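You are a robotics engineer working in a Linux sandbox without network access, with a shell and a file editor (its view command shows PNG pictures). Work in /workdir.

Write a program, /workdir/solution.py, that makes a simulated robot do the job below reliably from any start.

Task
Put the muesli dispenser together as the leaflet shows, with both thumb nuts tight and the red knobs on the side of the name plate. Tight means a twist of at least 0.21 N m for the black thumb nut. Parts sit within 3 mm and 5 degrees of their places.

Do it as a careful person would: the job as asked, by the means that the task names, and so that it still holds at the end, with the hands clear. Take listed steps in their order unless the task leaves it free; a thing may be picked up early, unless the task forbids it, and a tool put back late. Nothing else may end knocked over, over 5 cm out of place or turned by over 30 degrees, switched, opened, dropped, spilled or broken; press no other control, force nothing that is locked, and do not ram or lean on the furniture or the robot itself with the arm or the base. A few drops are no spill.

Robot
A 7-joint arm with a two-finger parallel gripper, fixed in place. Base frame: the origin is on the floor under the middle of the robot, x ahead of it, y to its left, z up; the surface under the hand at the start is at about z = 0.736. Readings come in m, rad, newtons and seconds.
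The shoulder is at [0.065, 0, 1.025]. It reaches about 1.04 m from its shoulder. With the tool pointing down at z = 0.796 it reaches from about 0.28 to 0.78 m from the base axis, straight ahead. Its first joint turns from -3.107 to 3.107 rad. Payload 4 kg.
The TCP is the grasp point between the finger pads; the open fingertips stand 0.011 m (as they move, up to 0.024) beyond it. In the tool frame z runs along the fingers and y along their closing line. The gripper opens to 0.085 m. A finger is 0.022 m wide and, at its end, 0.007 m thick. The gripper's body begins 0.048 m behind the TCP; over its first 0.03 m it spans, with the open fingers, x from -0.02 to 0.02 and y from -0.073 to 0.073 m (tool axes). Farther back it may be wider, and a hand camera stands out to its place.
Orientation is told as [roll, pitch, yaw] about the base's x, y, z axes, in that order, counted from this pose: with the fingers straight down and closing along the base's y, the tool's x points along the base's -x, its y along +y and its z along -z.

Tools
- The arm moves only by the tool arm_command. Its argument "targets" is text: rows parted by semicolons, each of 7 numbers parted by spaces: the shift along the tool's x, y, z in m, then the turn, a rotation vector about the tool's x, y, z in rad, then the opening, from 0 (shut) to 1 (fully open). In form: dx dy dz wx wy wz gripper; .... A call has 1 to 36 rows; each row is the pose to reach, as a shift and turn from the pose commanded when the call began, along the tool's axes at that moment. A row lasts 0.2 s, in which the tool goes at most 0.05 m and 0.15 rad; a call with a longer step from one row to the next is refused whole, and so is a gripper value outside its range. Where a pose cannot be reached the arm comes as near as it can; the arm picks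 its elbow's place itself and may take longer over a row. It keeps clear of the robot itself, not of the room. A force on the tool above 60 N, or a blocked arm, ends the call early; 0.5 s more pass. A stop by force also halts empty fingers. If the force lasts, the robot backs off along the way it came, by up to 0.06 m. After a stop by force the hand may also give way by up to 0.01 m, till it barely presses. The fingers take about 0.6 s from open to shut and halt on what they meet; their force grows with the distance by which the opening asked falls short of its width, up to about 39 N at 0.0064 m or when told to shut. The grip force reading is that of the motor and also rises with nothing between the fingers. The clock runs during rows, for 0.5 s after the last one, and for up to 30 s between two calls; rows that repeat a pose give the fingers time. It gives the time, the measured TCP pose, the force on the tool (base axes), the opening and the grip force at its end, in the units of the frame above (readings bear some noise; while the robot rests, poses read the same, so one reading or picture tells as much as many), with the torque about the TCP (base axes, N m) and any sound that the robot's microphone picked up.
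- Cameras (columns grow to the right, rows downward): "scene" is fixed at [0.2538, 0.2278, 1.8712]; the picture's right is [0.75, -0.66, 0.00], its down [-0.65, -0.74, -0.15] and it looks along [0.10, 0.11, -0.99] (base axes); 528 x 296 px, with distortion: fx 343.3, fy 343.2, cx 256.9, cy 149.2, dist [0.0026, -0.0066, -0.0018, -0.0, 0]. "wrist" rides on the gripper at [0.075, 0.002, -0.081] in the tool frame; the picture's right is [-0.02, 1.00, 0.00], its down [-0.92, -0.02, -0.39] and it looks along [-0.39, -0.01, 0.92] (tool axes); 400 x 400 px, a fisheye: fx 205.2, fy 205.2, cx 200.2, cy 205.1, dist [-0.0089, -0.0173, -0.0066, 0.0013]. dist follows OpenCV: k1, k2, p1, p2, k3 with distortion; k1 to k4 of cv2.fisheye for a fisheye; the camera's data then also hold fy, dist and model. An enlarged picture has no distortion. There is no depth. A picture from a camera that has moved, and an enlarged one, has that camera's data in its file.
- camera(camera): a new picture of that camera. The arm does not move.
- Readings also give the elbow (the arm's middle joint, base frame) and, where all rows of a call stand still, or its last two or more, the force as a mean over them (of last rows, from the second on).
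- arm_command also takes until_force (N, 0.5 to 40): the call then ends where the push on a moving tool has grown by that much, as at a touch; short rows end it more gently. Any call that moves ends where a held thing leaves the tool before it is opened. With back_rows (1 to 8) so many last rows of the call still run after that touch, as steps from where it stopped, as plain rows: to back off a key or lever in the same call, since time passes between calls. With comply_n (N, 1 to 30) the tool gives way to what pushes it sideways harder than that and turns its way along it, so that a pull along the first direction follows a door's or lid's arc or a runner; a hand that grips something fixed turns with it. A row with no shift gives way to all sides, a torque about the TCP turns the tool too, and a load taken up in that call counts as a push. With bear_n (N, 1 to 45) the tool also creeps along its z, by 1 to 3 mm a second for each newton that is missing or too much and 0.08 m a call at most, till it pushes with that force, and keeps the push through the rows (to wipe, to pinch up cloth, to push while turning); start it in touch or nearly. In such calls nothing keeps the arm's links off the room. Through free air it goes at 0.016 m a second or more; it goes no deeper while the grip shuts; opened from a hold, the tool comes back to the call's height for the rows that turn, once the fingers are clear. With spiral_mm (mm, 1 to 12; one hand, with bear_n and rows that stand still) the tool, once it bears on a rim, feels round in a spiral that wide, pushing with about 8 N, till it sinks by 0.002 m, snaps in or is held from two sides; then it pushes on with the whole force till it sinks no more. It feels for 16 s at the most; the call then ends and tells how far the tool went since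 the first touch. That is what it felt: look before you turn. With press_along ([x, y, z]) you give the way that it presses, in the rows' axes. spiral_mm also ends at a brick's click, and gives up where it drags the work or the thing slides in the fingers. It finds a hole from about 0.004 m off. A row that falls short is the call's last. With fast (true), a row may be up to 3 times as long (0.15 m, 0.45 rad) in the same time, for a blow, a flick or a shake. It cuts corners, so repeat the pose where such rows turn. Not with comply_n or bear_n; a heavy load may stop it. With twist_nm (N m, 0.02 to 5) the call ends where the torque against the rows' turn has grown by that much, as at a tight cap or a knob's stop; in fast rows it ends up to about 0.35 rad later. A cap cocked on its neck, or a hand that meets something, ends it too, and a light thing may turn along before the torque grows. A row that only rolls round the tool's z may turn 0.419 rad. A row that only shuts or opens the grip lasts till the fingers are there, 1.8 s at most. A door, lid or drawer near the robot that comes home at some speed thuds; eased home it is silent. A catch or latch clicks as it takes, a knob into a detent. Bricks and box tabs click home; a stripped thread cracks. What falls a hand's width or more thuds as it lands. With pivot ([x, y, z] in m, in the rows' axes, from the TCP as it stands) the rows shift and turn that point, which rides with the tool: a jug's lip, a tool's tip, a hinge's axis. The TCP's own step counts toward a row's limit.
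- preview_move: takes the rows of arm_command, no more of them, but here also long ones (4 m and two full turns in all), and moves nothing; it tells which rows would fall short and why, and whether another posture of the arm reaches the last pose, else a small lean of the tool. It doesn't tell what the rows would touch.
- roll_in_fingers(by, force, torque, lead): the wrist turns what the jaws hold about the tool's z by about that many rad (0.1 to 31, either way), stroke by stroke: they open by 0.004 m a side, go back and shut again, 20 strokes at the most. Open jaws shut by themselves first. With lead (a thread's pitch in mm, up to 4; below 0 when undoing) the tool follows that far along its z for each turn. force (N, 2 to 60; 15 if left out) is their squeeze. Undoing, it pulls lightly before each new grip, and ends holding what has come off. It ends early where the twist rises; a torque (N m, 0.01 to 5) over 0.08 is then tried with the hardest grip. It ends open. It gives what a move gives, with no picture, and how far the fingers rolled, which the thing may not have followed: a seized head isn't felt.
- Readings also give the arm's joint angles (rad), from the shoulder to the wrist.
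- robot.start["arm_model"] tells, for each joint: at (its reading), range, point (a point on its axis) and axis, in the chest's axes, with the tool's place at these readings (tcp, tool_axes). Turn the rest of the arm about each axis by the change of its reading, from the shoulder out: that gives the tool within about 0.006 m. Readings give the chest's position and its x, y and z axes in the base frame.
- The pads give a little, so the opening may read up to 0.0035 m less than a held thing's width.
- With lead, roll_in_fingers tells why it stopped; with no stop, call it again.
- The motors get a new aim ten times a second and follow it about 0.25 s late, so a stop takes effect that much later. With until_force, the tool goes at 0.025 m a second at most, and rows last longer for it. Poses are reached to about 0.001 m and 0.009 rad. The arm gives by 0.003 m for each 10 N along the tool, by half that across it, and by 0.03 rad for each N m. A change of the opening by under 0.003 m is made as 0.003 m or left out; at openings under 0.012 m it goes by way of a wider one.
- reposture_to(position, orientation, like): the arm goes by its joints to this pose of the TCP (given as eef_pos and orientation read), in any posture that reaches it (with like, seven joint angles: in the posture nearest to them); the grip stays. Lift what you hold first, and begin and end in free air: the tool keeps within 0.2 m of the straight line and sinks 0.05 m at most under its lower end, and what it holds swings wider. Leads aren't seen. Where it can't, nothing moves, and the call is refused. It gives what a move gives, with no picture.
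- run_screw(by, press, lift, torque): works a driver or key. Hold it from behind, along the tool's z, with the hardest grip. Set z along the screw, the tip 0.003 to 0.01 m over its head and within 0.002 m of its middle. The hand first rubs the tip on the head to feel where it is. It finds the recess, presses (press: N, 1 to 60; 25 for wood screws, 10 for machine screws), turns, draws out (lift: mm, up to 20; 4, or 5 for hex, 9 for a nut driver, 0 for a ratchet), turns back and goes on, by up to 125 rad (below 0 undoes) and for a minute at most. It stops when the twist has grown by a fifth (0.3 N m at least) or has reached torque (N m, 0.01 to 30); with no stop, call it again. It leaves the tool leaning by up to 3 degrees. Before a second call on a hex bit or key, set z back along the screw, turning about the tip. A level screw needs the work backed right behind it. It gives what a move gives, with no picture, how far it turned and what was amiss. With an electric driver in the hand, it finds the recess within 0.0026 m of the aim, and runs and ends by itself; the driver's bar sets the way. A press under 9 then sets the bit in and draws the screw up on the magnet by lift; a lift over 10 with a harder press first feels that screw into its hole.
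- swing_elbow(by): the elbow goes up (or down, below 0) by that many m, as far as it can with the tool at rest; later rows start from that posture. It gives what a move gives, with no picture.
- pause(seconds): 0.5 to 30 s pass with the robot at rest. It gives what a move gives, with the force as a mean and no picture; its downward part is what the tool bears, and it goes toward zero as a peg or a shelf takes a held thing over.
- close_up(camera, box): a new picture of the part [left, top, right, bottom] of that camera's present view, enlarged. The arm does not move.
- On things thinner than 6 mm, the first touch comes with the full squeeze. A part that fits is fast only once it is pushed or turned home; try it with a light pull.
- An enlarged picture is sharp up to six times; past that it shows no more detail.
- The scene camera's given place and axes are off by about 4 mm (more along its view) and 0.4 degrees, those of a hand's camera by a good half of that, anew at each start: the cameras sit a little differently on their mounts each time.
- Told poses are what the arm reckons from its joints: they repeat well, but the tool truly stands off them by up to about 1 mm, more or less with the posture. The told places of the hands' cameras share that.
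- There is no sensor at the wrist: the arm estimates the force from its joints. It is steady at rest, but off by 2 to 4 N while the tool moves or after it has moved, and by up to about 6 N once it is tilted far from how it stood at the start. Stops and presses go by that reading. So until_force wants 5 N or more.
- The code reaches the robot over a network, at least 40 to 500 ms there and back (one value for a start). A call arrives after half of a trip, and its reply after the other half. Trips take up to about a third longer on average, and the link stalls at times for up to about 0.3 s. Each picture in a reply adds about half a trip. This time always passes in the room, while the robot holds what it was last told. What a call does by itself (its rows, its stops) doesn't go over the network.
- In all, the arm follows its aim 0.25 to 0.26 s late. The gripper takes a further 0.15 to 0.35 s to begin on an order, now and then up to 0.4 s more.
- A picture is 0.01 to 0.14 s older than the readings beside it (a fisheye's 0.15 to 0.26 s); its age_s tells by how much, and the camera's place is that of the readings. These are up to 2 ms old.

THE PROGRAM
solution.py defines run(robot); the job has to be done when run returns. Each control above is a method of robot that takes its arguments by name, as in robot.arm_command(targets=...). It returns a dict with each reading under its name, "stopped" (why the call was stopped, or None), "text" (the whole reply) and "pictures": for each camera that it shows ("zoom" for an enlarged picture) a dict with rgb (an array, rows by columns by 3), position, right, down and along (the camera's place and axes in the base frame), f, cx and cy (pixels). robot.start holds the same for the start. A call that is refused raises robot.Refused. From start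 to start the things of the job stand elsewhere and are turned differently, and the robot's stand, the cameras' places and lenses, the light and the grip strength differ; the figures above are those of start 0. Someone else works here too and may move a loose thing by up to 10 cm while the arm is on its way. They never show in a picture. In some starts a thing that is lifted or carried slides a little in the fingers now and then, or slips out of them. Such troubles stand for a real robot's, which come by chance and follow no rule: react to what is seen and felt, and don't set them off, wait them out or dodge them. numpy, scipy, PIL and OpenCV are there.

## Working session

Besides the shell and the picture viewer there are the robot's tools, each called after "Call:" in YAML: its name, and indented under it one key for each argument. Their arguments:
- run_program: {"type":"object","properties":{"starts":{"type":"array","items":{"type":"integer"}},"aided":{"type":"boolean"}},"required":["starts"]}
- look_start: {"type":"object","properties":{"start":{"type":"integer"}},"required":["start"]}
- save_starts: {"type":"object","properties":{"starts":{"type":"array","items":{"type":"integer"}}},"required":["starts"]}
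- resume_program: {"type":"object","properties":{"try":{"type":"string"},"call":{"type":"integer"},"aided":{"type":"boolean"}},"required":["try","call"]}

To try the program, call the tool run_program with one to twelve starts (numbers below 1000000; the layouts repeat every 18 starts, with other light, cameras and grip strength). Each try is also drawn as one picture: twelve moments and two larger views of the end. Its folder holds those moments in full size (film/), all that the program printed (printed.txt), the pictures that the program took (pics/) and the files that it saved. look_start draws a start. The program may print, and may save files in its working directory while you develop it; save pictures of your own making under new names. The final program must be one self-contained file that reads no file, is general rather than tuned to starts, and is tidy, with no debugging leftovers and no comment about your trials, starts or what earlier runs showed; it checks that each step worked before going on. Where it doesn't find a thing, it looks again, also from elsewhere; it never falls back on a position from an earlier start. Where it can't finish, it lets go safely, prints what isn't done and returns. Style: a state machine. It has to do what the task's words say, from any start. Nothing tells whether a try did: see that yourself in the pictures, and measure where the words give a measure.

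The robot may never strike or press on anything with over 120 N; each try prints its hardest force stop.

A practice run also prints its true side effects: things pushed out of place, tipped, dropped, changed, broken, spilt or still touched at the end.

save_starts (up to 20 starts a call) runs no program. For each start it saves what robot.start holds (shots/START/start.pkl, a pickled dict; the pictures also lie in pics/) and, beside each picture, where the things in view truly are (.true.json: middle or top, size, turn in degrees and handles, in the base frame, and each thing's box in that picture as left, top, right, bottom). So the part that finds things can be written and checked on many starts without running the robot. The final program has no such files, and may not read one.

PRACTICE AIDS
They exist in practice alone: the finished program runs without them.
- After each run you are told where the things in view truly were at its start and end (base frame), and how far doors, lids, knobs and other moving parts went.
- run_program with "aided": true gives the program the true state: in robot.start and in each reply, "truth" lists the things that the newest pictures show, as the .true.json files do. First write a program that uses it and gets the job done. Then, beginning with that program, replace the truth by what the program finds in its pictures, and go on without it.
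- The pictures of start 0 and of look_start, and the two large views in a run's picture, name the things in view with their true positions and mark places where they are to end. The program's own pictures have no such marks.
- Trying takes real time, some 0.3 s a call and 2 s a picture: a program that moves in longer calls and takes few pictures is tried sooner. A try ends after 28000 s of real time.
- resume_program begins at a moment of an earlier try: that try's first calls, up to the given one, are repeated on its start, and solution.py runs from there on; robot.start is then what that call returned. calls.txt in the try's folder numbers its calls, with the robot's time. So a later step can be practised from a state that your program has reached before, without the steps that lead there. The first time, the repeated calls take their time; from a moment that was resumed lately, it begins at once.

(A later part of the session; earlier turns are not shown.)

```bash
cd /workdir; cat src/c_parts.py src/c_parts2.py
```

```text
# ------------------------------------------------ the kit, in mm at full size

PLATE_TOP, POST_X, COLLAR_TOP, STUD_TOP = 12.0, 135.0, 130.0, 148.0
PAN_FLOOR, PAN_TOP = 2.5, 18.0
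TAB_X, TAB_TOP = 88.0, 32.0
DECK_TOP, WINDOW_X = 10.0, 58.0
NUT_TOP, NUT_FLATS = 16.0, 27.0
CHUTE_SHOULDER, CHUTE_AXLE, CHUTE_TOP = 28.0, 54.0, 90.0
WHEEL_AXLE = 18.3
HOPPER_FLANGE, HOPPER_TOP = 10.0, 136.0
LID_BRIM, LID_TOP = 8.0, 36.0
ALONG_Y = frame(rotation=turn([-math.pi / 2, 0, 0]))
SIDES = (-1, 1)


def base_shape():
    """The name plate is on the side of -y."""
    shape = Shape(5)
    shape.block((-155, 155), (-75, 75), (0, PLATE_TOP), rounding=1)
    shape.block((-70, 70), (-75.5, -62), (1, PLATE_TOP + 0.3), RED)
    for side in SIDES:
        shape.block((-79.7, 79.7), (side * 56.5, side * 59.6), (PLATE_TOP, 20), DARK)
        shape.block((side * 111.5, side * 114.6), (-39.8, 39.8), (PLATE_TOP, 20), DARK)
        post = frame((side * POST_X, 0, 0))
        shape.drum(9, (PLATE_TOP, COLLAR_TOP - 4), place=post)
        shape.drum(15, (COLLAR_TOP - 4, COLLAR_TOP), place=post, spacing=2)
        shape.drum(4, (COLLAR_TOP, STUD_TOP - 2), place=post, spacing=1.5)
        shape.drum(4, (STUD_TOP - 2, STUD_TOP), place=post, top_radius=3, spacing=2)
    return shape


def pan_shape():
    shape = Shape(4, glossy=True)
    for z in (1.5, PAN_TOP - 1.5):
        shape.edge(level(oblong(108.5, 53.5, 5), z), closed=True, radius=1.5)
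    section = [(110, 1.5), (109.5, 0.4), (108.5, 0), (107, 0), (107, 16.5), (108.5, 18), (109.5, 17.6), (110, 16.5)]
    rings = np.array([level(oblong(half, half - 55, half - 103.5), z) for half, z in section])
    shape.solid(np.vstack([level(oblong(108, 53, 4), z) for z in (0, PAN_FLOOR)]), DARK)
    for k in range(4):
        for run in (np.arange(4 * k, 4 * k + 4), np.arange(4 * k - 1, 4 * k + 1)):
            shape.solid(rings[:, run].reshape(-1, 3), DARK)
    return shape


def grate_shape():
    shape = Shape(3)
    shape.solid(np.vstack([level(oblong(103.5, 48.5, 11), z) for z in (9.5, 11.5)]), PLAIN)
    shape.edge(level(oblong(102.3, 47.3, 10.5), 10.4), closed=True, radius=1.5, always=True)
    for side in SIDES:
        shape.block((side * (TAB_X - 1.5), side * (TAB_X + 1.5)), (-16, 16), (11, TAB_TOP), rounding=1)
        for foot in SIDES:
            shape.drum(2.8, (0, 9), place=frame((side * 96, foot * 41, 0)), spacing=6)
    for x in (np.arange(22) - 10.5) * 9:
        shape.edge([(x, -42, 11.2), (x, 42, 11.2)], radius=1.1, always=True, spacing=21)
    return shape


def deck_shape():
    shape = Shape(4)
    height = (0.2, DECK_TOP - 0.3)
    shape.block((-34.2, 34.2), (-37.8, 37.8), height, RED)
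    for side in SIDES:
        shape.block((side * 81.8, side * 99.7), (-37.8, 37.8), height, RED)
        shape.block((side * 99.7, side * 152.9), (-17.9, 17.9), height, RED)
        for rim in SIDES:
            shape.block((side * 34.2, side * 81.8), (rim * 23.8, rim * 37.8), height, RED)
        shape.drum(4.45, (DECK_TOP - 2, DECK_TOP - 0.25), DARK, frame((side * POST_X, 0, 0)), 4.45, 1.5)
    return shape


def nut_shape():
    shape = Shape(1.2)
    shape.drum(11, (0, 4), DARK, spacing=3)
    shape.drum(13.8, (4, NUT_TOP - 0.4), DARK)
    shape.edge(level(circle(4), NUT_TOP), closed=True, always=True)
    return shape


def chute_shape():
    """The slots are in the walls at either end of y."""
    shape = Shape(2.5)
    floor = CHUTE_SHOULDER + 4
    shape.prism(level(oblong(20, 20), 0), level(oblong(23, 23), 16))
    shape.block((-23, 23), (-23, 23), (16, CHUTE_SHOULDER))
    shape.block((-29, 29), (-29, 29), (CHUTE_SHOULDER, floor))
    cheek = [(4.5, floor), (25, floor), (25, CHUTE_TOP), (7.4, CHUTE_TOP), (4.5, CHUTE_TOP - 5)]
    for side in SIDES:
        shape.block((side * 25, side * 29), (-29, 29), (floor, CHUTE_TOP))
        shape.block((-4.5, 4.5), (side * 25, side * 29), (floor, CHUTE_AXLE - 4))
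        for half in SIDES:
            shape.prism(*[np.array([(half * x, side * y, z) for x, z in cheek]) for y in (25, 29)])
    return shape


def wheel_shape():
    """About the middle of the paddles; the knob is on the side of -y."""
    shape = Shape(2.5)
    for k in range(3):
        shape.block((-20.5, 20.5), (-22, 22), (-1.55, 1.55), RED, frame(rotation=turn([0, k * math.pi / 3, 0])), 1.4)
    shape.drum(7, (-22, 22), RED, ALONG_Y)
    shape.drum(4, (-40, 34), PLAIN, ALONG_Y)
    shape.drum(14, (-43, -40), RED, ALONG_Y)
    shape.block((-4, 4), (-63.1, -42), (-14.1, 14.1), RED, rounding=3.6)
    return shape


def hopper_shape():
    shape = Shape(4)
    shape.drum(23.6, (0, HOPPER_FLANGE), top_radius=24.4)
    shape.drum(31.1, (HOPPER_FLANGE, 14))
    shape.drum(26, (14, 51), top_radius=49.6)
    shape.drum(50, (52, HOPPER_TOP - 0.3))
    shape.drum(50.35, (51.3, 54.2), DARK)
    shape.drum(50.35, (128.9, HOPPER_TOP - 0.35), DARK)
    shape.edge(level(circle(47, 72), HOPPER_TOP), closed=True, always=True)
    return shape


def lid_shape():
    shape = Shape(3)
    shape.drum(43.5, (0, LID_BRIM), top_radius=46, spacing=6)
    shape.drum(52.1, (LID_BRIM, 11))
    shape.drum(51.5, (11, 15.5), top_radius=11.5)
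    shape.drum(11.9, (15.5, LID_TOP - 2), DARK, spacing=1.5)
    shape.drum(11.9, (LID_TOP - 2, LID_TOP), DARK, top_radius=10, spacing=1.5)
    return shape


def leaflet_shape():
    """A board that leans back toward +y, taken as solid down to the table."""
    shape = Shape(12)
    profile = [(-104, 0), (-104, 4), (61, 287), (66, 284), (104, 0)]
    shape.solid(np.array([(x, y, z) for x in (-227, 227) for y, z in profile], float), WHITE)
    shape.edge([(-227, -104, 4), (227, -104, 4), (227, 61, 287), (-227, 61, 287)], closed=True, always=True)
    return shape


SHAPES = {"base": base_shape(), "pan": pan_shape(), "grate": grate_shape(), "deck": deck_shape(),
          "nut": nut_shape(), "chute": chute_shape(), "wheel": wheel_shape(), "hopper": hopper_shape(),
          "lid": lid_shape(), "leaflet": leaflet_shape()}


# ------------------------------------------------------------ the hand's form

FULL_OPENING = 0.0853
HAND_SHAPES = {}


def fingertip(opening):
    """How far the fingertips stand beyond the TCP: the linkage carries them out as it shuts."""
    return math.sqrt(0.0575 ** 2 - (0.037 - (FULL_OPENING - opening) / 2) ** 2) - 0.033


def hand_shape(opening):
    """Fingers, linkage, body, wrist and the boxes of the cameras, about the TCP."""
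    half, tip = opening / MM / 2, fingertip(opening) / MM
    swing = 0.8 * (1 - opening / FULL_OPENING)
    knuckle = np.array([30.6 + 31.5 * math.cos(swing) + 4.1 * math.sin(swing),
                        -83.5 + 31.5 * math.sin(swing) - 4.1 * math.cos(swing)])
    shape = Shape(7)

    def plate(outline, depth):
        for side in SIDES:
            shape.prism(*[np.array([(x, side * y, z) for y, z in outline]) for x in (-depth, depth)], HAND)

    plate([(half, tip), (half + 7.5, tip), (half + 7.5, tip - 37.5), (half, tip - 37.5)], 11)
    plate([(half + 7, tip - 5), (half + 13, tip - 7), (half + 14.5, tip - 38), (half + 7, tip - 38)], 7.5)
    plate([(half + 2, tip - 39), (half + 13, tip - 38), (half + 30, tip - 47), knuckle + (7, 0),
           knuckle + (2, -7), (10, -85), (6, -75)], 19.5)
    shape.block((-31, 31), (-43, 43), (-112, -68), HAND, rounding=12)
    shape.block((-16, 16), (-20, 20), (-80, -57), HAND)
    shape.drum(38, (-140, -85), HAND, spacing=10)
    shape.drum(42, (-350, -140), HAND, spacing=20)
    shape.block((30, 92), (-47, 47), (-152, -118), HAND)
    shape.block((-66, -30), (-25, 25), (-113, -66), HAND)
    shape.block((-18, 18), (-23, 23), (-16, 16), HAND, frame((86, 0, -93), turn([0, -0.43, 0])))
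    shape.block((30, 80), (-10, 10), (-115, -88), HAND)
    return shape


def hand_at(pose, opening):
    key = round(min(max(opening, 0), FULL_OPENING) / MM)
    if key not in HAND_SHAPES:
        HAND_SHAPES[key] = hand_shape(key * MM)
    return Body("hand", HAND_SHAPES[key], pose)



# ------------------------------------------------- how the parts are handled

X, Y, DOWN = np.array([1.0, 0, 0]), np.array([0, 1.0, 0]), -UP


@dataclass
class Site:
    """A place on a part for the fingers, in mm. They may go on past the point by the room."""
    point: tuple
    closing: np.ndarray
    width: float
    room: float
    leans: tuple
    cost: float = 0.0
    approach: tuple = (0, 0, -1)
    far_side_cost: float = 0.0
    margin: float = 9


@dataclass
class Kind:
    """How a part is held and looked at; it looks the same after each of `copies` turns about the axis."""
    copies: int
    sights: tuple
    sites: tuple = ()
    axis: tuple = (0, 0, 1)

    def likenesses(self):
        return [frame(rotation=turn(np.array(self.axis) * 2 * math.pi * k / self.copies)) for k in range(self.copies)]


def leans(most, step=10):
    return tuple(range(-most, most + 1, step))


KINDS = {
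    "base": Kind(1, ((0, 0, 30, 150),)),
    "leaflet": Kind(1, ()),
    "pan": Kind(2, ((0, 0, 0, 130), (90, 0, 0, 75), (-90, 0, 0, 75)), (
        Site((0, 53.6, 14), Y, 2.4, 4.5, leans(10)),
        Site((0, 53.6, 12), Y, 2.4, 7.5, leans(40), 0.5),
        Site((108.5, 0, 12), X, 2.4, 7.5, leans(40), 1.0))),
    "grate": Kind(2, ((0, 0, 0, 130), (85, 0, 5, 70), (-85, 0, 5, 70)), (
        Site((TAB_X, 0, 24), X, 3, 10.5, leans(50, 5), margin=6),)),
    "deck": Kind(2, ((0, 0, 0, 120), (POST_X - 5, 0, -10, 40), (5 - POST_X, 0, -10, 40)), (
        Site((0, 0, 6), X, 68.4, 4, leans(20)),
        Site((0, 0, 6), Y, 75.6, 4, leans(20), 0.6))),
    "nut": Kind(36, ((0, 0, 0, 80), (0, 0, 0, 30)), (
        Site((0, 0, 10), X, NUT_FLATS, 6.5, leans(45, 5)),)),
    "chute": Kind(2, ((0, 0, 20, 110), (0, 0, 50, 60)), (
        Site((0, 0, 78), X, 58, 12, leans(60)),
        Site((0, 0, 78), Y, 58, 12, leans(60), 0.2))),
    "wheel": Kind(2, ((0, 0, -30, 110), (0, -10, -10, 55)), (
        Site((0, -55.5, 3), X, 8, 12, leans(50), far_side_cost=0.4),
        Site((0, 0, 13), Y, 44, 7.5, leans(40), 1.0)), axis=(0, 1, 0)),
    "hopper": Kind(24, ((0, 0, 0, 130), (0, 0, 105, 75)), (
        Site((0, 48.5, 123), Y, 3, 13, leans(30)),
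        Site((0, 48.5, 128), Y, 3, 10, leans(50, 5), 0.3))),
    "lid": Kind(24, ((0, 0, -40, 130), (0, 0, 5, 62)), (
        Site((0, 0, 27), Y, 23.8, 9, leans(50, 5)),)),
}


@dataclass
class Step:
    """A part goes to the seat (mm) on a support. It enters that far above, with that much play."""
    name: str
    kind: str
    support: str
    seat: tuple
    entry: float
    play: float


def leaflet_steps():
    pair = (("left", -1), ("right", 1))
    steps = [Step("pan", "pan", "base", (0, 0, PLATE_TOP), 8, 0.8),
             Step("grate", "grate", "pan", (0, 0, PAN_FLOOR), PAN_TOP - PAN_FLOOR, 0.8),
             Step("deck", "deck", "base", (0, 0, COLLAR_TOP), STUD_TOP - COLLAR_TOP, 0.5)]
    steps += [Step(f"{side} nut", "nut", "base", (x * POST_X, 0, COLLAR_TOP + DECK_TOP),
                   STUD_TOP - COLLAR_TOP - DECK_TOP, 0.5) for side, x in pair]
    steps += [Step(f"{side} chute", "chute", "deck", (x * WINDOW_X, 0, DECK_TOP - CHUTE_SHOULDER),
                   CHUTE_SHOULDER, 0.6) for side, x in pair]
    steps += [Step(f"{side} wheel", "wheel", f"{side} chute", (0, 0, CHUTE_AXLE),
                   CHUTE_TOP - CHUTE_AXLE + WHEEL_AXLE, 0.6) for side, _ in pair]
    steps += [Step(f"{side} hopper", "hopper", f"{side} chute", (0, 0, CHUTE_TOP - HOPPER_FLANGE),
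                   HOPPER_FLANGE, 0.6) for side, _ in pair]
    steps += [Step(f"{side} lid", "lid", f"{side} hopper", (0, 0, HOPPER_TOP - LID_BRIM),
                   LID_BRIM, 0.8) for side, _ in pair]
    return steps
```

```bash
cd /workdir; cat src/f_arm.py src/g_plan.py; cat dev/hook.py
```

```text
# ----------------------------------------------------------------------- arm

SHOULDER = np.array([0.06, 0.0, 1.025])
UPPER_ARM, FOREARM, HAND_LENGTH = 0.4208, 0.3143, 0.3095
STRETCH = 0.727
ROW_SHIFT, ROW_TURN, ROW_TIME, MOST_ROWS = 0.046, 0.138, 0.2, 36


def polar_of(pose):
    """A tool pose as bearing, radius, height, lean (two numbers) and spin, about the first joint."""
    offset = pose[:3, 3] - SHOULDER
    bearing = math.atan2(offset[1], offset[0])
    axes = turn(-UP * bearing) @ pose[:3, :3]
    lean = shortest_turn(-UP, axes[:, 2])
    axes = turn(-lean) @ axes
    return np.array([bearing, norm(offset[:2]), pose[2, 3], lean[0], lean[1], math.atan2(axes[1, 0], axes[0, 0])])


def pose_of(polar):
    bearing, radius, height, lean_x, lean_y, spin = polar
    position = (SHOULDER[0] + radius * math.cos(bearing), radius * math.sin(bearing), height)
    return frame(position, turn(UP * bearing) @ turn([lean_x, lean_y, 0]) @ turn(UP * spin) @ np.diag([1.0, -1, -1]))


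def wrist_of(pose):
    return pose[:3, 3] - HAND_LENGTH * pose[:3, 2]


def joints_for(pose):
    """The joint angles for a tool pose with the elbow on top, or None out of reach."""
    wrist = wrist_of(pose) - SHOULDER
    span = norm(wrist)
    if not 0.26 < span < STRETCH:
        return None
    bend = math.acos((span ** 2 - UPPER_ARM ** 2 - FOREARM ** 2) / (2 * UPPER_ARM * FOREARM))
    rise = math.acos(wrist[2] / span) - math.asin(FOREARM * math.sin(bend) / span)
    bearing = math.atan2(wrist[1], wrist[0])
    hand = (turn(UP * bearing) @ turn([0, rise + bend, 0])).T @ pose[:3, :3] @ np.diag([-1.0, -1, 1])
    return np.array([bearing, rise, 0.0, bend, -math.atan2(hand[1, 2], hand[0, 2]),
                     math.acos(np.clip(hand[2, 2], -1, 1)), -math.atan2(hand[2, 1], -hand[2, 0])])


def strain(pose):
    """A cost that grows toward the ends of the joints' ranges; infinite beyond them."""
    joints = joints_for(pose)
    if joints is None or abs(joints[6]) > 2.85 or not 0.3 < joints[5] < 2.0 or abs(joints[4]) > 1.6:
        return math.inf
    if abs(polar_of(pose)[5] - joints[6]) > 1.5:
        return math.inf
    return max(0, 0.6 - joints[3]) + max(0, abs(joints[6]) - 2.4) + 2 * max(0, joints[5] - 1.85)


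def within_reach(pose):
    """The pose, drawn toward the robot and leaned as far as it takes to reach it."""
    polar = polar_of(pose)
    for _ in range(150):
        joints = joints_for(pose_of(polar))
        if joints is None:
            polar[1] -= 0.003
        elif joints[5] >= 2.0:
            polar[4] -= 0.01
        else:
            break
    return pose_of(polar)


def arm_spheres(pose):
    """Points along the upper arm and the forearm."""
    joints = joints_for(pose)
    wrist = wrist_of(pose)
    if joints is None:
        return np.linspace(SHOULDER, wrist, 16)
    elbow = SHOULDER + UPPER_ARM * turn(UP * joints[0]) @ turn([0, joints[1], 0]) @ UP
    return np.vstack([np.linspace(SHOULDER, elbow, 8)[3:], np.linspace(elbow, wrist, 9)])


def paced(path, pace):
    """One pose a row along a finely given path, at that share of top speed, eased at both ends."""
    gaps = [gap_between(a, b) for a, b in zip(path, path[1:])]
    clock = np.cumsum([0] + [max(shift / ROW_SHIFT, angle / ROW_TURN, 1e-9) for shift, angle in gaps]) / pace
    count = math.ceil(clock[-1]) + (2 if clock[-1] * pace > 0.2 else 0)
    speeds = np.minimum(np.minimum(np.arange(count), np.arange(count)[::-1]) + 1, 3)
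    poses = []
    for moment in np.cumsum(speeds) / speeds.sum() * clock[-1]:
        k = int(np.clip(np.searchsorted(clock, moment), 1, len(path) - 1))
        poses.append(blend(path[k - 1], path[k], (moment - clock[k - 1]) / (clock[k] - clock[k - 1])))
    return poses


class Arm:
    """Moves the tool to poses in the base frame, and takes pictures."""

    def __init__(self, robot):
        self.robot = robot
        self.note(robot.pause(seconds=0.5))
        self.asked = 1.0
        self.lenses = {name: Lens(name, robot.camera(camera=name)["pictures"][name]) for name in ("wrist", "scene")}
        self.mount = inverse(self.pose) @ told_pose(self.lenses["wrist"].data)
        self.mount_readings = 1

    def note(self, reply):
        self.reply = reply
        axes = Rotation.from_euler("xyz", reply["orientation"]).as_matrix() @ np.diag([-1.0, 1, -1])
        self.pose = frame(reply["eef_pos"], axes)
        self.opening = reply["gripper_width"]
        self.joints = np.array(reply["joint angles"])
        self.force = np.array(reply.get("mean force", reply["wrist_force"]))
        self.torque = np.array(reply["torque"])
        return reply["stopped"]

    @property
    def hand(self):
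        return hand_at(self.pose, self.opening)

    @property
    def eye(self):
        """The wrist camera's pose in the tool's frame."""
        return self.mount @ self.lenses["wrist"].error

    def follow(self, poses, **options):
        """Run the poses as rows. Gives why the arm stopped early, or None."""
        while poses:
            back, rows = inverse(self.pose), []
            for pose in poses[:MOST_ROWS]:
                step = back @ pose
                spin = turn_vector(step[:3, :3])
                if norm(spin) > 2.9:
                    break
                rows.append(" ".join(f"{value:.5f}" for value in (*step[:3, 3], *spin, self.asked)))
            reached, poses = poses[len(rows) - 1], poses[len(rows):]
            stopped = self.note(self.robot.arm_command(targets="; ".join(rows), **options))
            if stopped:
                return stopped
            if poses:
                poses = paced([self.pose, reached], 0.5) + poses
        return None

    def line(self, goal, speed=0.12, rest=1, **options):
        return self.follow(paced([self.pose, goal], speed * ROW_TIME / ROW_SHIFT) + [goal] * rest, **options)

    def reposture(self, goal):
        """Go to the pose by the joints, ending with the elbow on top."""
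        angles = Rotation.from_matrix(goal[:3, :3] @ np.diag([-1.0, 1, -1])).as_euler("xyz")
        try:
            self.note(self.robot.reposture_to(position=goal[:3, 3].tolist(), orientation=angles.tolist(),
                                              like=joints_for(goal).tolist()))
        except self.robot.Refused:
            return False
        return True

    def grip(self, opening):
        self.asked = float(np.clip(opening / FULL_OPENING, 0, 1))
        self.follow([self.pose] * 3)

    def look(self, point, radius, camera="wrist"):
        """An enlarged picture of a ball about the point, or None if the camera can't show it."""
        lens = self.lenses[camera]
        eye = self.pose @ self.eye if camera == "wrist" else told_pose(lens.data) @ lens.error
        local = carry(inverse(eye), point)
        if local[2] < 0.45 * norm(local):
            return None
        try:
            picture = self.robot.close_up(camera=camera, box=lens.box(local, radius))["pictures"]["zoom"]
        except self.robot.Refused:
            return None
        if camera == "wrist":
            # The camera's axes are told more finely than the tool's, so they give the tool's pose.
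            self.mount_readings += 1
            if self.mount_readings < 16:
                self.mount = blend(self.mount, inverse(self.pose) @ told_pose(picture), 1 / self.mount_readings)
            self.pose = told_pose(picture) @ inverse(self.mount)
        return View(picture, lens, self.hand)


# ------------------------------------------------------------------ planning

APPROACH = 0.06
CRUISE = 0.17


class Grip:
    """The tool's pose in a part's frame, with the width held and the opening before and after."""

    def __init__(self, site, lean, side, size):
        scale, lean = size * MM, lean * DEG
        along, closing = turn(site.closing * lean) @ site.approach, side * site.closing
        depth = (site.room * scale - 0.011 * abs(math.sin(lean))) / math.cos(lean)
        self.width = site.width * scale
        self.gape = min(self.width + 2 * site.margin * MM, FULL_OPENING)
        self.pinch = frame((0, 0, fingertip(self.width) - depth))
        axes = np.column_stack([np.cross(closing, along), closing, along])
        self.pose = frame(np.array(site.point) * scale, axes) @ inverse(self.pinch)
        self.cost = site.cost + abs(lean) + (site.far_side_cost if side < 0 else 0)


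def grips_for(kind, size):
    grips = [Grip(site, lean, side, size) for site in KINDS[kind].sites for lean in site.leans for side in SIDES]
    return sorted(grips, key=lambda grip: grip.cost)


def way_out(tool):
    """The direction in which the open fingers leave what they held: as near to straight up as they can."""
    return unit(UP - tool[2, 1] * tool[:3, 1] - 0.01 * tool[:3, 2])


class Room:
    """What stands on the table, and which poses and ways are free for the arm."""

    def __init__(self, table):
        self.table = table
        self.stand = self.leaflet = None
        self.loose = []
        self.known_top = None

    def bodies(self, but=None):
        return [body for body in (self.stand, self.leaflet, *self.loose) if body is not None and body is not but]

    def free_space(self, tool, opening, obstacles, load=None, limit=0.02):
        """How near the arm, and a load given in the tool's frame, come to the obstacles."""
        least = limit
        for body in [hand_at(tool, opening)] + ([load.at(tool @ load.pose)] if load else []):
            if body.corners()[:, 2].min() < self.table + 0.5 * MM:
                return 0.0
            least = clearance(body, obstacles, least)
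        spheres = arm_spheres(tool)
        return min([least] + [body.distance_to(spheres, least + 0.055) - 0.055 for body in obstacles])

    def stance(self, grip, part, rise, obstacles, bound=math.inf):
        """The cheapest of a part's like poses for this grip, with the way in from above: (cost, pose)."""
        options = []
        for likeness in KINDS[part.kind].likenesses():
            tool = part.pose @ likeness @ grip.pose
            if tool[2, 2] < -0.3:
                slant = abs(tool[2, 1]) + 0.03 * abs(polar_of(tool)[5])
                options.append((max(strain(tool), strain(raised(tool, rise))) + slant, part.pose @ likeness))
        best = (bound, None)
        for cost, pose in sorted(options, key=lambda option: option[0]):
            if cost >= best[0]:
                break
            tool = pose @ grip.pose
            space = self.free_space(tool, grip.width, obstacles, limit=0.012)
            for height in np.linspace(0, rise, 4):
                if space > 1 * MM:
                    space = self.free_space(shifted(tool, way_out(tool) * height), grip.gape, obstacles, limit=space)
            cost += 50 * (0.012 - space)
            if space > 1 * MM and cost < best[0]:
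                best = (cost, pose)
        return best if best[1] is not None else (math.inf, None)

    def transfer(self, part, goal, rise, grips, bound=math.inf):
        """The best of the grips to take a part to a goal pose: (cost, grip, pose taken, pose left), or None."""
        obstacles, best = self.bodies(but=part), None
        for grip in grips:
            take, taken = self.stance(grip, part, APPROACH, obstacles, bound - grip.cost)
            if taken is not None:
                leave, left = self.stance(grip, part.at(goal), rise, obstacles, bound - grip.cost - take)
                if left is not None:
                    bound = grip.cost + take + leave
                    best = (bound, grip, taken, left)
        return best

    def workable(self, part, rise, grips, obstacles, most):
        """The first few of the grips that the arm can take on a part where it is."""
        fitting = (grip for grip in grips if self.stance(grip, part, rise, obstacles)[1] is not None)
        return list(itertools.islice(fitting, most))

    def spots(self, part):
        """Free places for a part, on the stretch of table where things were seen standing."""
        low, high = self.known_top.min(0), self.known_top.max(0)
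        rated = []
        for x, y in itertools.product(*[np.arange(a, b, 0.025) for a, b in zip(low, high)]):
            spot = np.array([x, y, self.table])
            if cv2.pointPolygonTest(self.known_top, (x, y), True) > part.reach and 0.33 < norm((spot - SHOULDER)[:2]) < 0.66:
                column = spot + np.outer((0.005, 0.05, 0.1, 0.15), UP)
                space = min(body.distance_to(column, 0.14) for body in self.bodies(but=part))
                if space > part.reach:
                    rated.append((space - 0.03 * norm(spot - part.position), spot))
        chosen = []
        for _, spot in sorted(rated, key=lambda pair: -pair[0]):
            if all(norm(spot - other) > 0.08 for other in chosen):
                chosen.append(spot)
        return chosen[:5]

    def route(self, start, goal, opening, load):
        """Legs of poses that lead up, across and down to the goal, or None."""
        obstacles = self.bodies()
        first, last = polar_of(start), polar_of(goal)

        def leg(a, b):
            count = 2 + int(max(np.abs(b - a) * (35, 50, 50, 12, 12, 8)))
            return [within_reach(pose_of(polar)) for polar in np.linspace(a, b, count)]

        def space_on(poses, limit):
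            for pose in poses:
                limit = self.free_space(pose, opening, obstacles, load, limit) if limit > 0 else limit
            return limit

        def lowest(pose):
            bodies = [hand_at(pose, opening)] + ([load.at(pose @ load.pose)] if load else [])
            return min(body.corners()[:, 2].min() for body in bodies)

        direct = leg(first, last)
        if gap_between(start, goal)[0] < 0.05 or min(map(lowest, direct)) > self.table + CRUISE:
            if space_on(direct, 0.025) >= 0.0249:
                return [direct]
        floor = self.table + CRUISE + max(pose[2, 3] - lowest(pose) for pose in direct)
        best = (2 * MM, None)
        for height in floor + np.arange(0, 0.36, 0.04):
            for drawn_in in (0, 0.1):
                over = [np.array([*end[:2], max(end[2], height), *end[3:]]) for end in (first, last)]
                inner = [end - (0, min(drawn_in, max(end[1] - 0.36, 0)), 0, 0, 0, 0) for end in over]
                corners = [first, over[0], *inner, over[1], last]
                legs = [leg(a, b) for a, b in zip(corners, corners[1:])]
                space = space_on(legs[1] + legs[2] + legs[3], 0.024) / 3
                if space > best[0]:
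                    space = space_on(legs[0][1:] + legs[4][:-1], space)
                if space > best[0] + 0.5 * MM:
                    best = (space, legs)
                if space > 0.007:
                    return legs
        return best[1]

# ================= development hooks (not part of the final program)
import pickle, time, traceback
np.set_printoptions(suppress=True, precision=2, linewidth=200)
_log = open('log.txt', 'w')
_S = dict(calls=0, truth={}, n=0, job=None, state='', rec=[])
def L(*a): print(*a, file=_log); _log.flush()
class _R:
    def __init__(s, r): s.r = r; s.Refused = r.Refused; s.start = r.start
    def __getattr__(s, k):
        f = getattr(s.r, k)
        def g(**kw):
            _S['calls'] += 1
            try: r = f(**kw)
            except s.r.Refused as e:
                L('   REFUSED', k, e); raise
            for t in r.get('truth') or []:
                _S['truth'].setdefault(t['name'].split()[-1], []).append((_S['calls'], t))
            if k == 'close_up': _S['pic'] = r['pictures']['zoom']
            if 'eef_pos' in r:
                opts = {a: b for a, b in kw.items() if a != 'targets'}
                extra = {a: b for a, b in r.items() if a not in ('time', 'eef_pos', 'orientation', 'wrist_force', 'mean force', 'torque', 'gripper_width', 'gripper_force', 'joint angles', 'elbow', 'stopped', 'text', 'pictures', 'truth', "joints allow a turn about the tool's z of", 'chest position', 'chest axes')}
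                head = r['text'].split('time:')[0].strip().replace('\n', ' ')
                L('   c%d t%.0f %s' % (_S['calls'], r['time'], k[:4]), opts or '', np.array(r['eef_pos']) * 1e3, 'F', np.array(r['wrist_force']).round(1), 'T', np.array(r['torque']), 'w%.1f' % (r['gripper_width'] * 1e3), 'q3 %.2f q7 %.2f' % (r['joint angles'][2], r['joint angles'][6]), 'STOP ' + str(r['stopped']) if r['stopped'] else '', extra or '', head if k[:4] == 'roll' or r['stopped'] else '')
            return r
        return g
def _overlay(v, b, others):
    im = np.ascontiguousarray(v.image[:, :, ::-1].astype('u1'))
    ol = Outline(v, b, others)
    if len(ol):
        ol.match(0.001); P, g, t, sp, _ = ol.misses(0.0004)
        for u, tt in zip(v.project(P)[0], t): cv2.circle(im, tuple(int(x) for x in u * 8), 6, (0, 200, 0) if tt > 0.12 else (255, 0, 255), -1, cv2.LINE_AA, 3)
    return im
def _true(b):
    c = [(n, t) for n, t in _S['truth'].get(b.kind, [])[-12:] if n >= _S['calls'] - 3]
    if not c: return ''
    mid = b.point(SHAPES[b.kind].centre)
    t = min(c, key=lambda e: norm(mid - e[1]['centre']))[1]
    return 'true %s tilt %s/%.1f yaw %.1f' % (((mid - t['centre']) * 1e3).round(1), t['tilt'], lean_of(b.pose) / DEG, wrap(yaw_of(b.pose) / DEG - t['yaw'], 360 / KINDS[b.kind].copies))
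_view_init = View.__init__
def _vi(s, picture, lens, hand):
    _view_init(s, picture, lens, hand); s.call = _S['calls']
    if lens.name != 'above':
        _S['pics'][s.call] = dict({k: v for k, v in picture.items() if k != 'rgb'}, png=cv2.imencode('.png', picture['rgb'])[1], tool=hand.pose, width=_S['job'].arm.opening, cam=lens.name)
View.__init__ = _vi; _S['pics'] = {}
_fit_init = Fit.__init__
def _fi(s, body, views, others, *a, **k):
    _fit_init(s, body, views, others, *a, **k)
    if _S['state'] in QUIET or not views: return
    c = [t for n, t in _S['truth'].get(body.kind, [])[-12:] if n >= _S['calls'] - 3]
    if c and FIX and body.kind != 'base':
        mid = s.body.point(SHAPES[body.kind].centre); t = min(c, key=lambda t: norm(mid - t['centre']))
        if 0.0025 < norm(mid - t['centre']) < 0.03:
            L('  FIXED', body.kind, '%.2f' % s.share, _true(s.body))
            p = s.body.pose if t['tilt'] else upright(s.body.position, yaw_of(s.body.pose))
            b = s.body.at(p); b = b.at(shifted(p, t['centre'] - b.point(SHAPES[body.kind].centre) + UP * 0.0005))
            _fit_init(s, b, views, others, b.pose, (.0003, .0003, .0003, .005, .005, .005, 0), 0.0011, 0.001); s.share = max(s.share, 0.6)
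    d = inverse(body.pose) @ s.body.pose
    L('  fit%d %s %.2f/%d moved' % (_S['n'], body.kind, s.share, s.count), d[:3, 3] * 1e3, turn_vector(d[:3, :3]) / DEG, _true(s.body))
    cv2.imwrite('f%03d.jpg' % _S['n'], np.hstack([_overlay(v, s.body, others) for v in views[:3] if v.lens.name == 'wrist']), [1, 88]); _S['n'] += 1
Fit.__init__ = _fi
FIX = False; LENIENT = True
QUIET = ('find_base', 'find_parts', 'calibrate')
_measure = Job.measure
def _me(s):
    off = _measure(s); L('  OFF', off[:3, 3] * 1e3, turn_vector(off[:3, :3]) / DEG); return off
Job.measure = _me
def _b(b): return b and (b.kind, b.pose, b.size)
def _enter(s, state):
    _S['job'] = s; _S['state'] = state.__name__; r = s.room
    L('== %s [%s] call %d cpu %.0f' % (state.__name__, s.steps[0].name if s.steps else '', _S['calls'], time.process_time()))
    _S['rec'].append(dict(state=state.__name__, call=_S['calls'], left=len(s.steps), table=r.table, stand=_b(r.stand), leaflet=_b(r.leaflet), loose=[_b(b) for b in r.loose], load=_b(s.load), built=dict(s.built), error=s.arm.lenses['wrist'].error, mount=s.arm.mount))
    if state.__name__ == 'approach': L('  grip cost %.2f w %.1f' % (s.grip.cost, s.grip.width * 1e3), polar_of(s.part.pose @ s.grip.pose))
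    n = len(s.steps); name = s.steps and s.step.name; seat = s.steps and r.stand and inverse(r.stand.pose) @ s.seat()
    try: return state()
    except Trouble as e:
        L('!! TROUBLE', e)
        if LENIENT and state.__name__ in ('align', 'insert', 'check') and 'fingers' not in str(e):
            print('lenient', name, e)
            if state.__name__ == 'align': return s.insert
            if state.__name__ == 'insert': return s.release
            r.loose.remove(s.part); s.built[name] = seat; r.stand = r.stand.joined(s.part.at(s.seat())); s.steps.pop(0); return s.choose
        raise
    finally:
        if state.__name__ == 'check':
            off = inverse(r.stand.pose @ seat) @ s.part.pose; L('  CHECK', name, off[:3, 3] * 1e3, turn_vector(off[:3, :3]) / DEG)
Job.enter = _enter
_run = run
def run(robot):
    try: _run(_R(robot))
    except Exception: L(traceback.format_exc()); print(traceback.format_exc()[-400:])
    pickle.dump(dict(rec=_S['rec'], pics=_S['pics']), open('rec.pkl', 'wb'))
```

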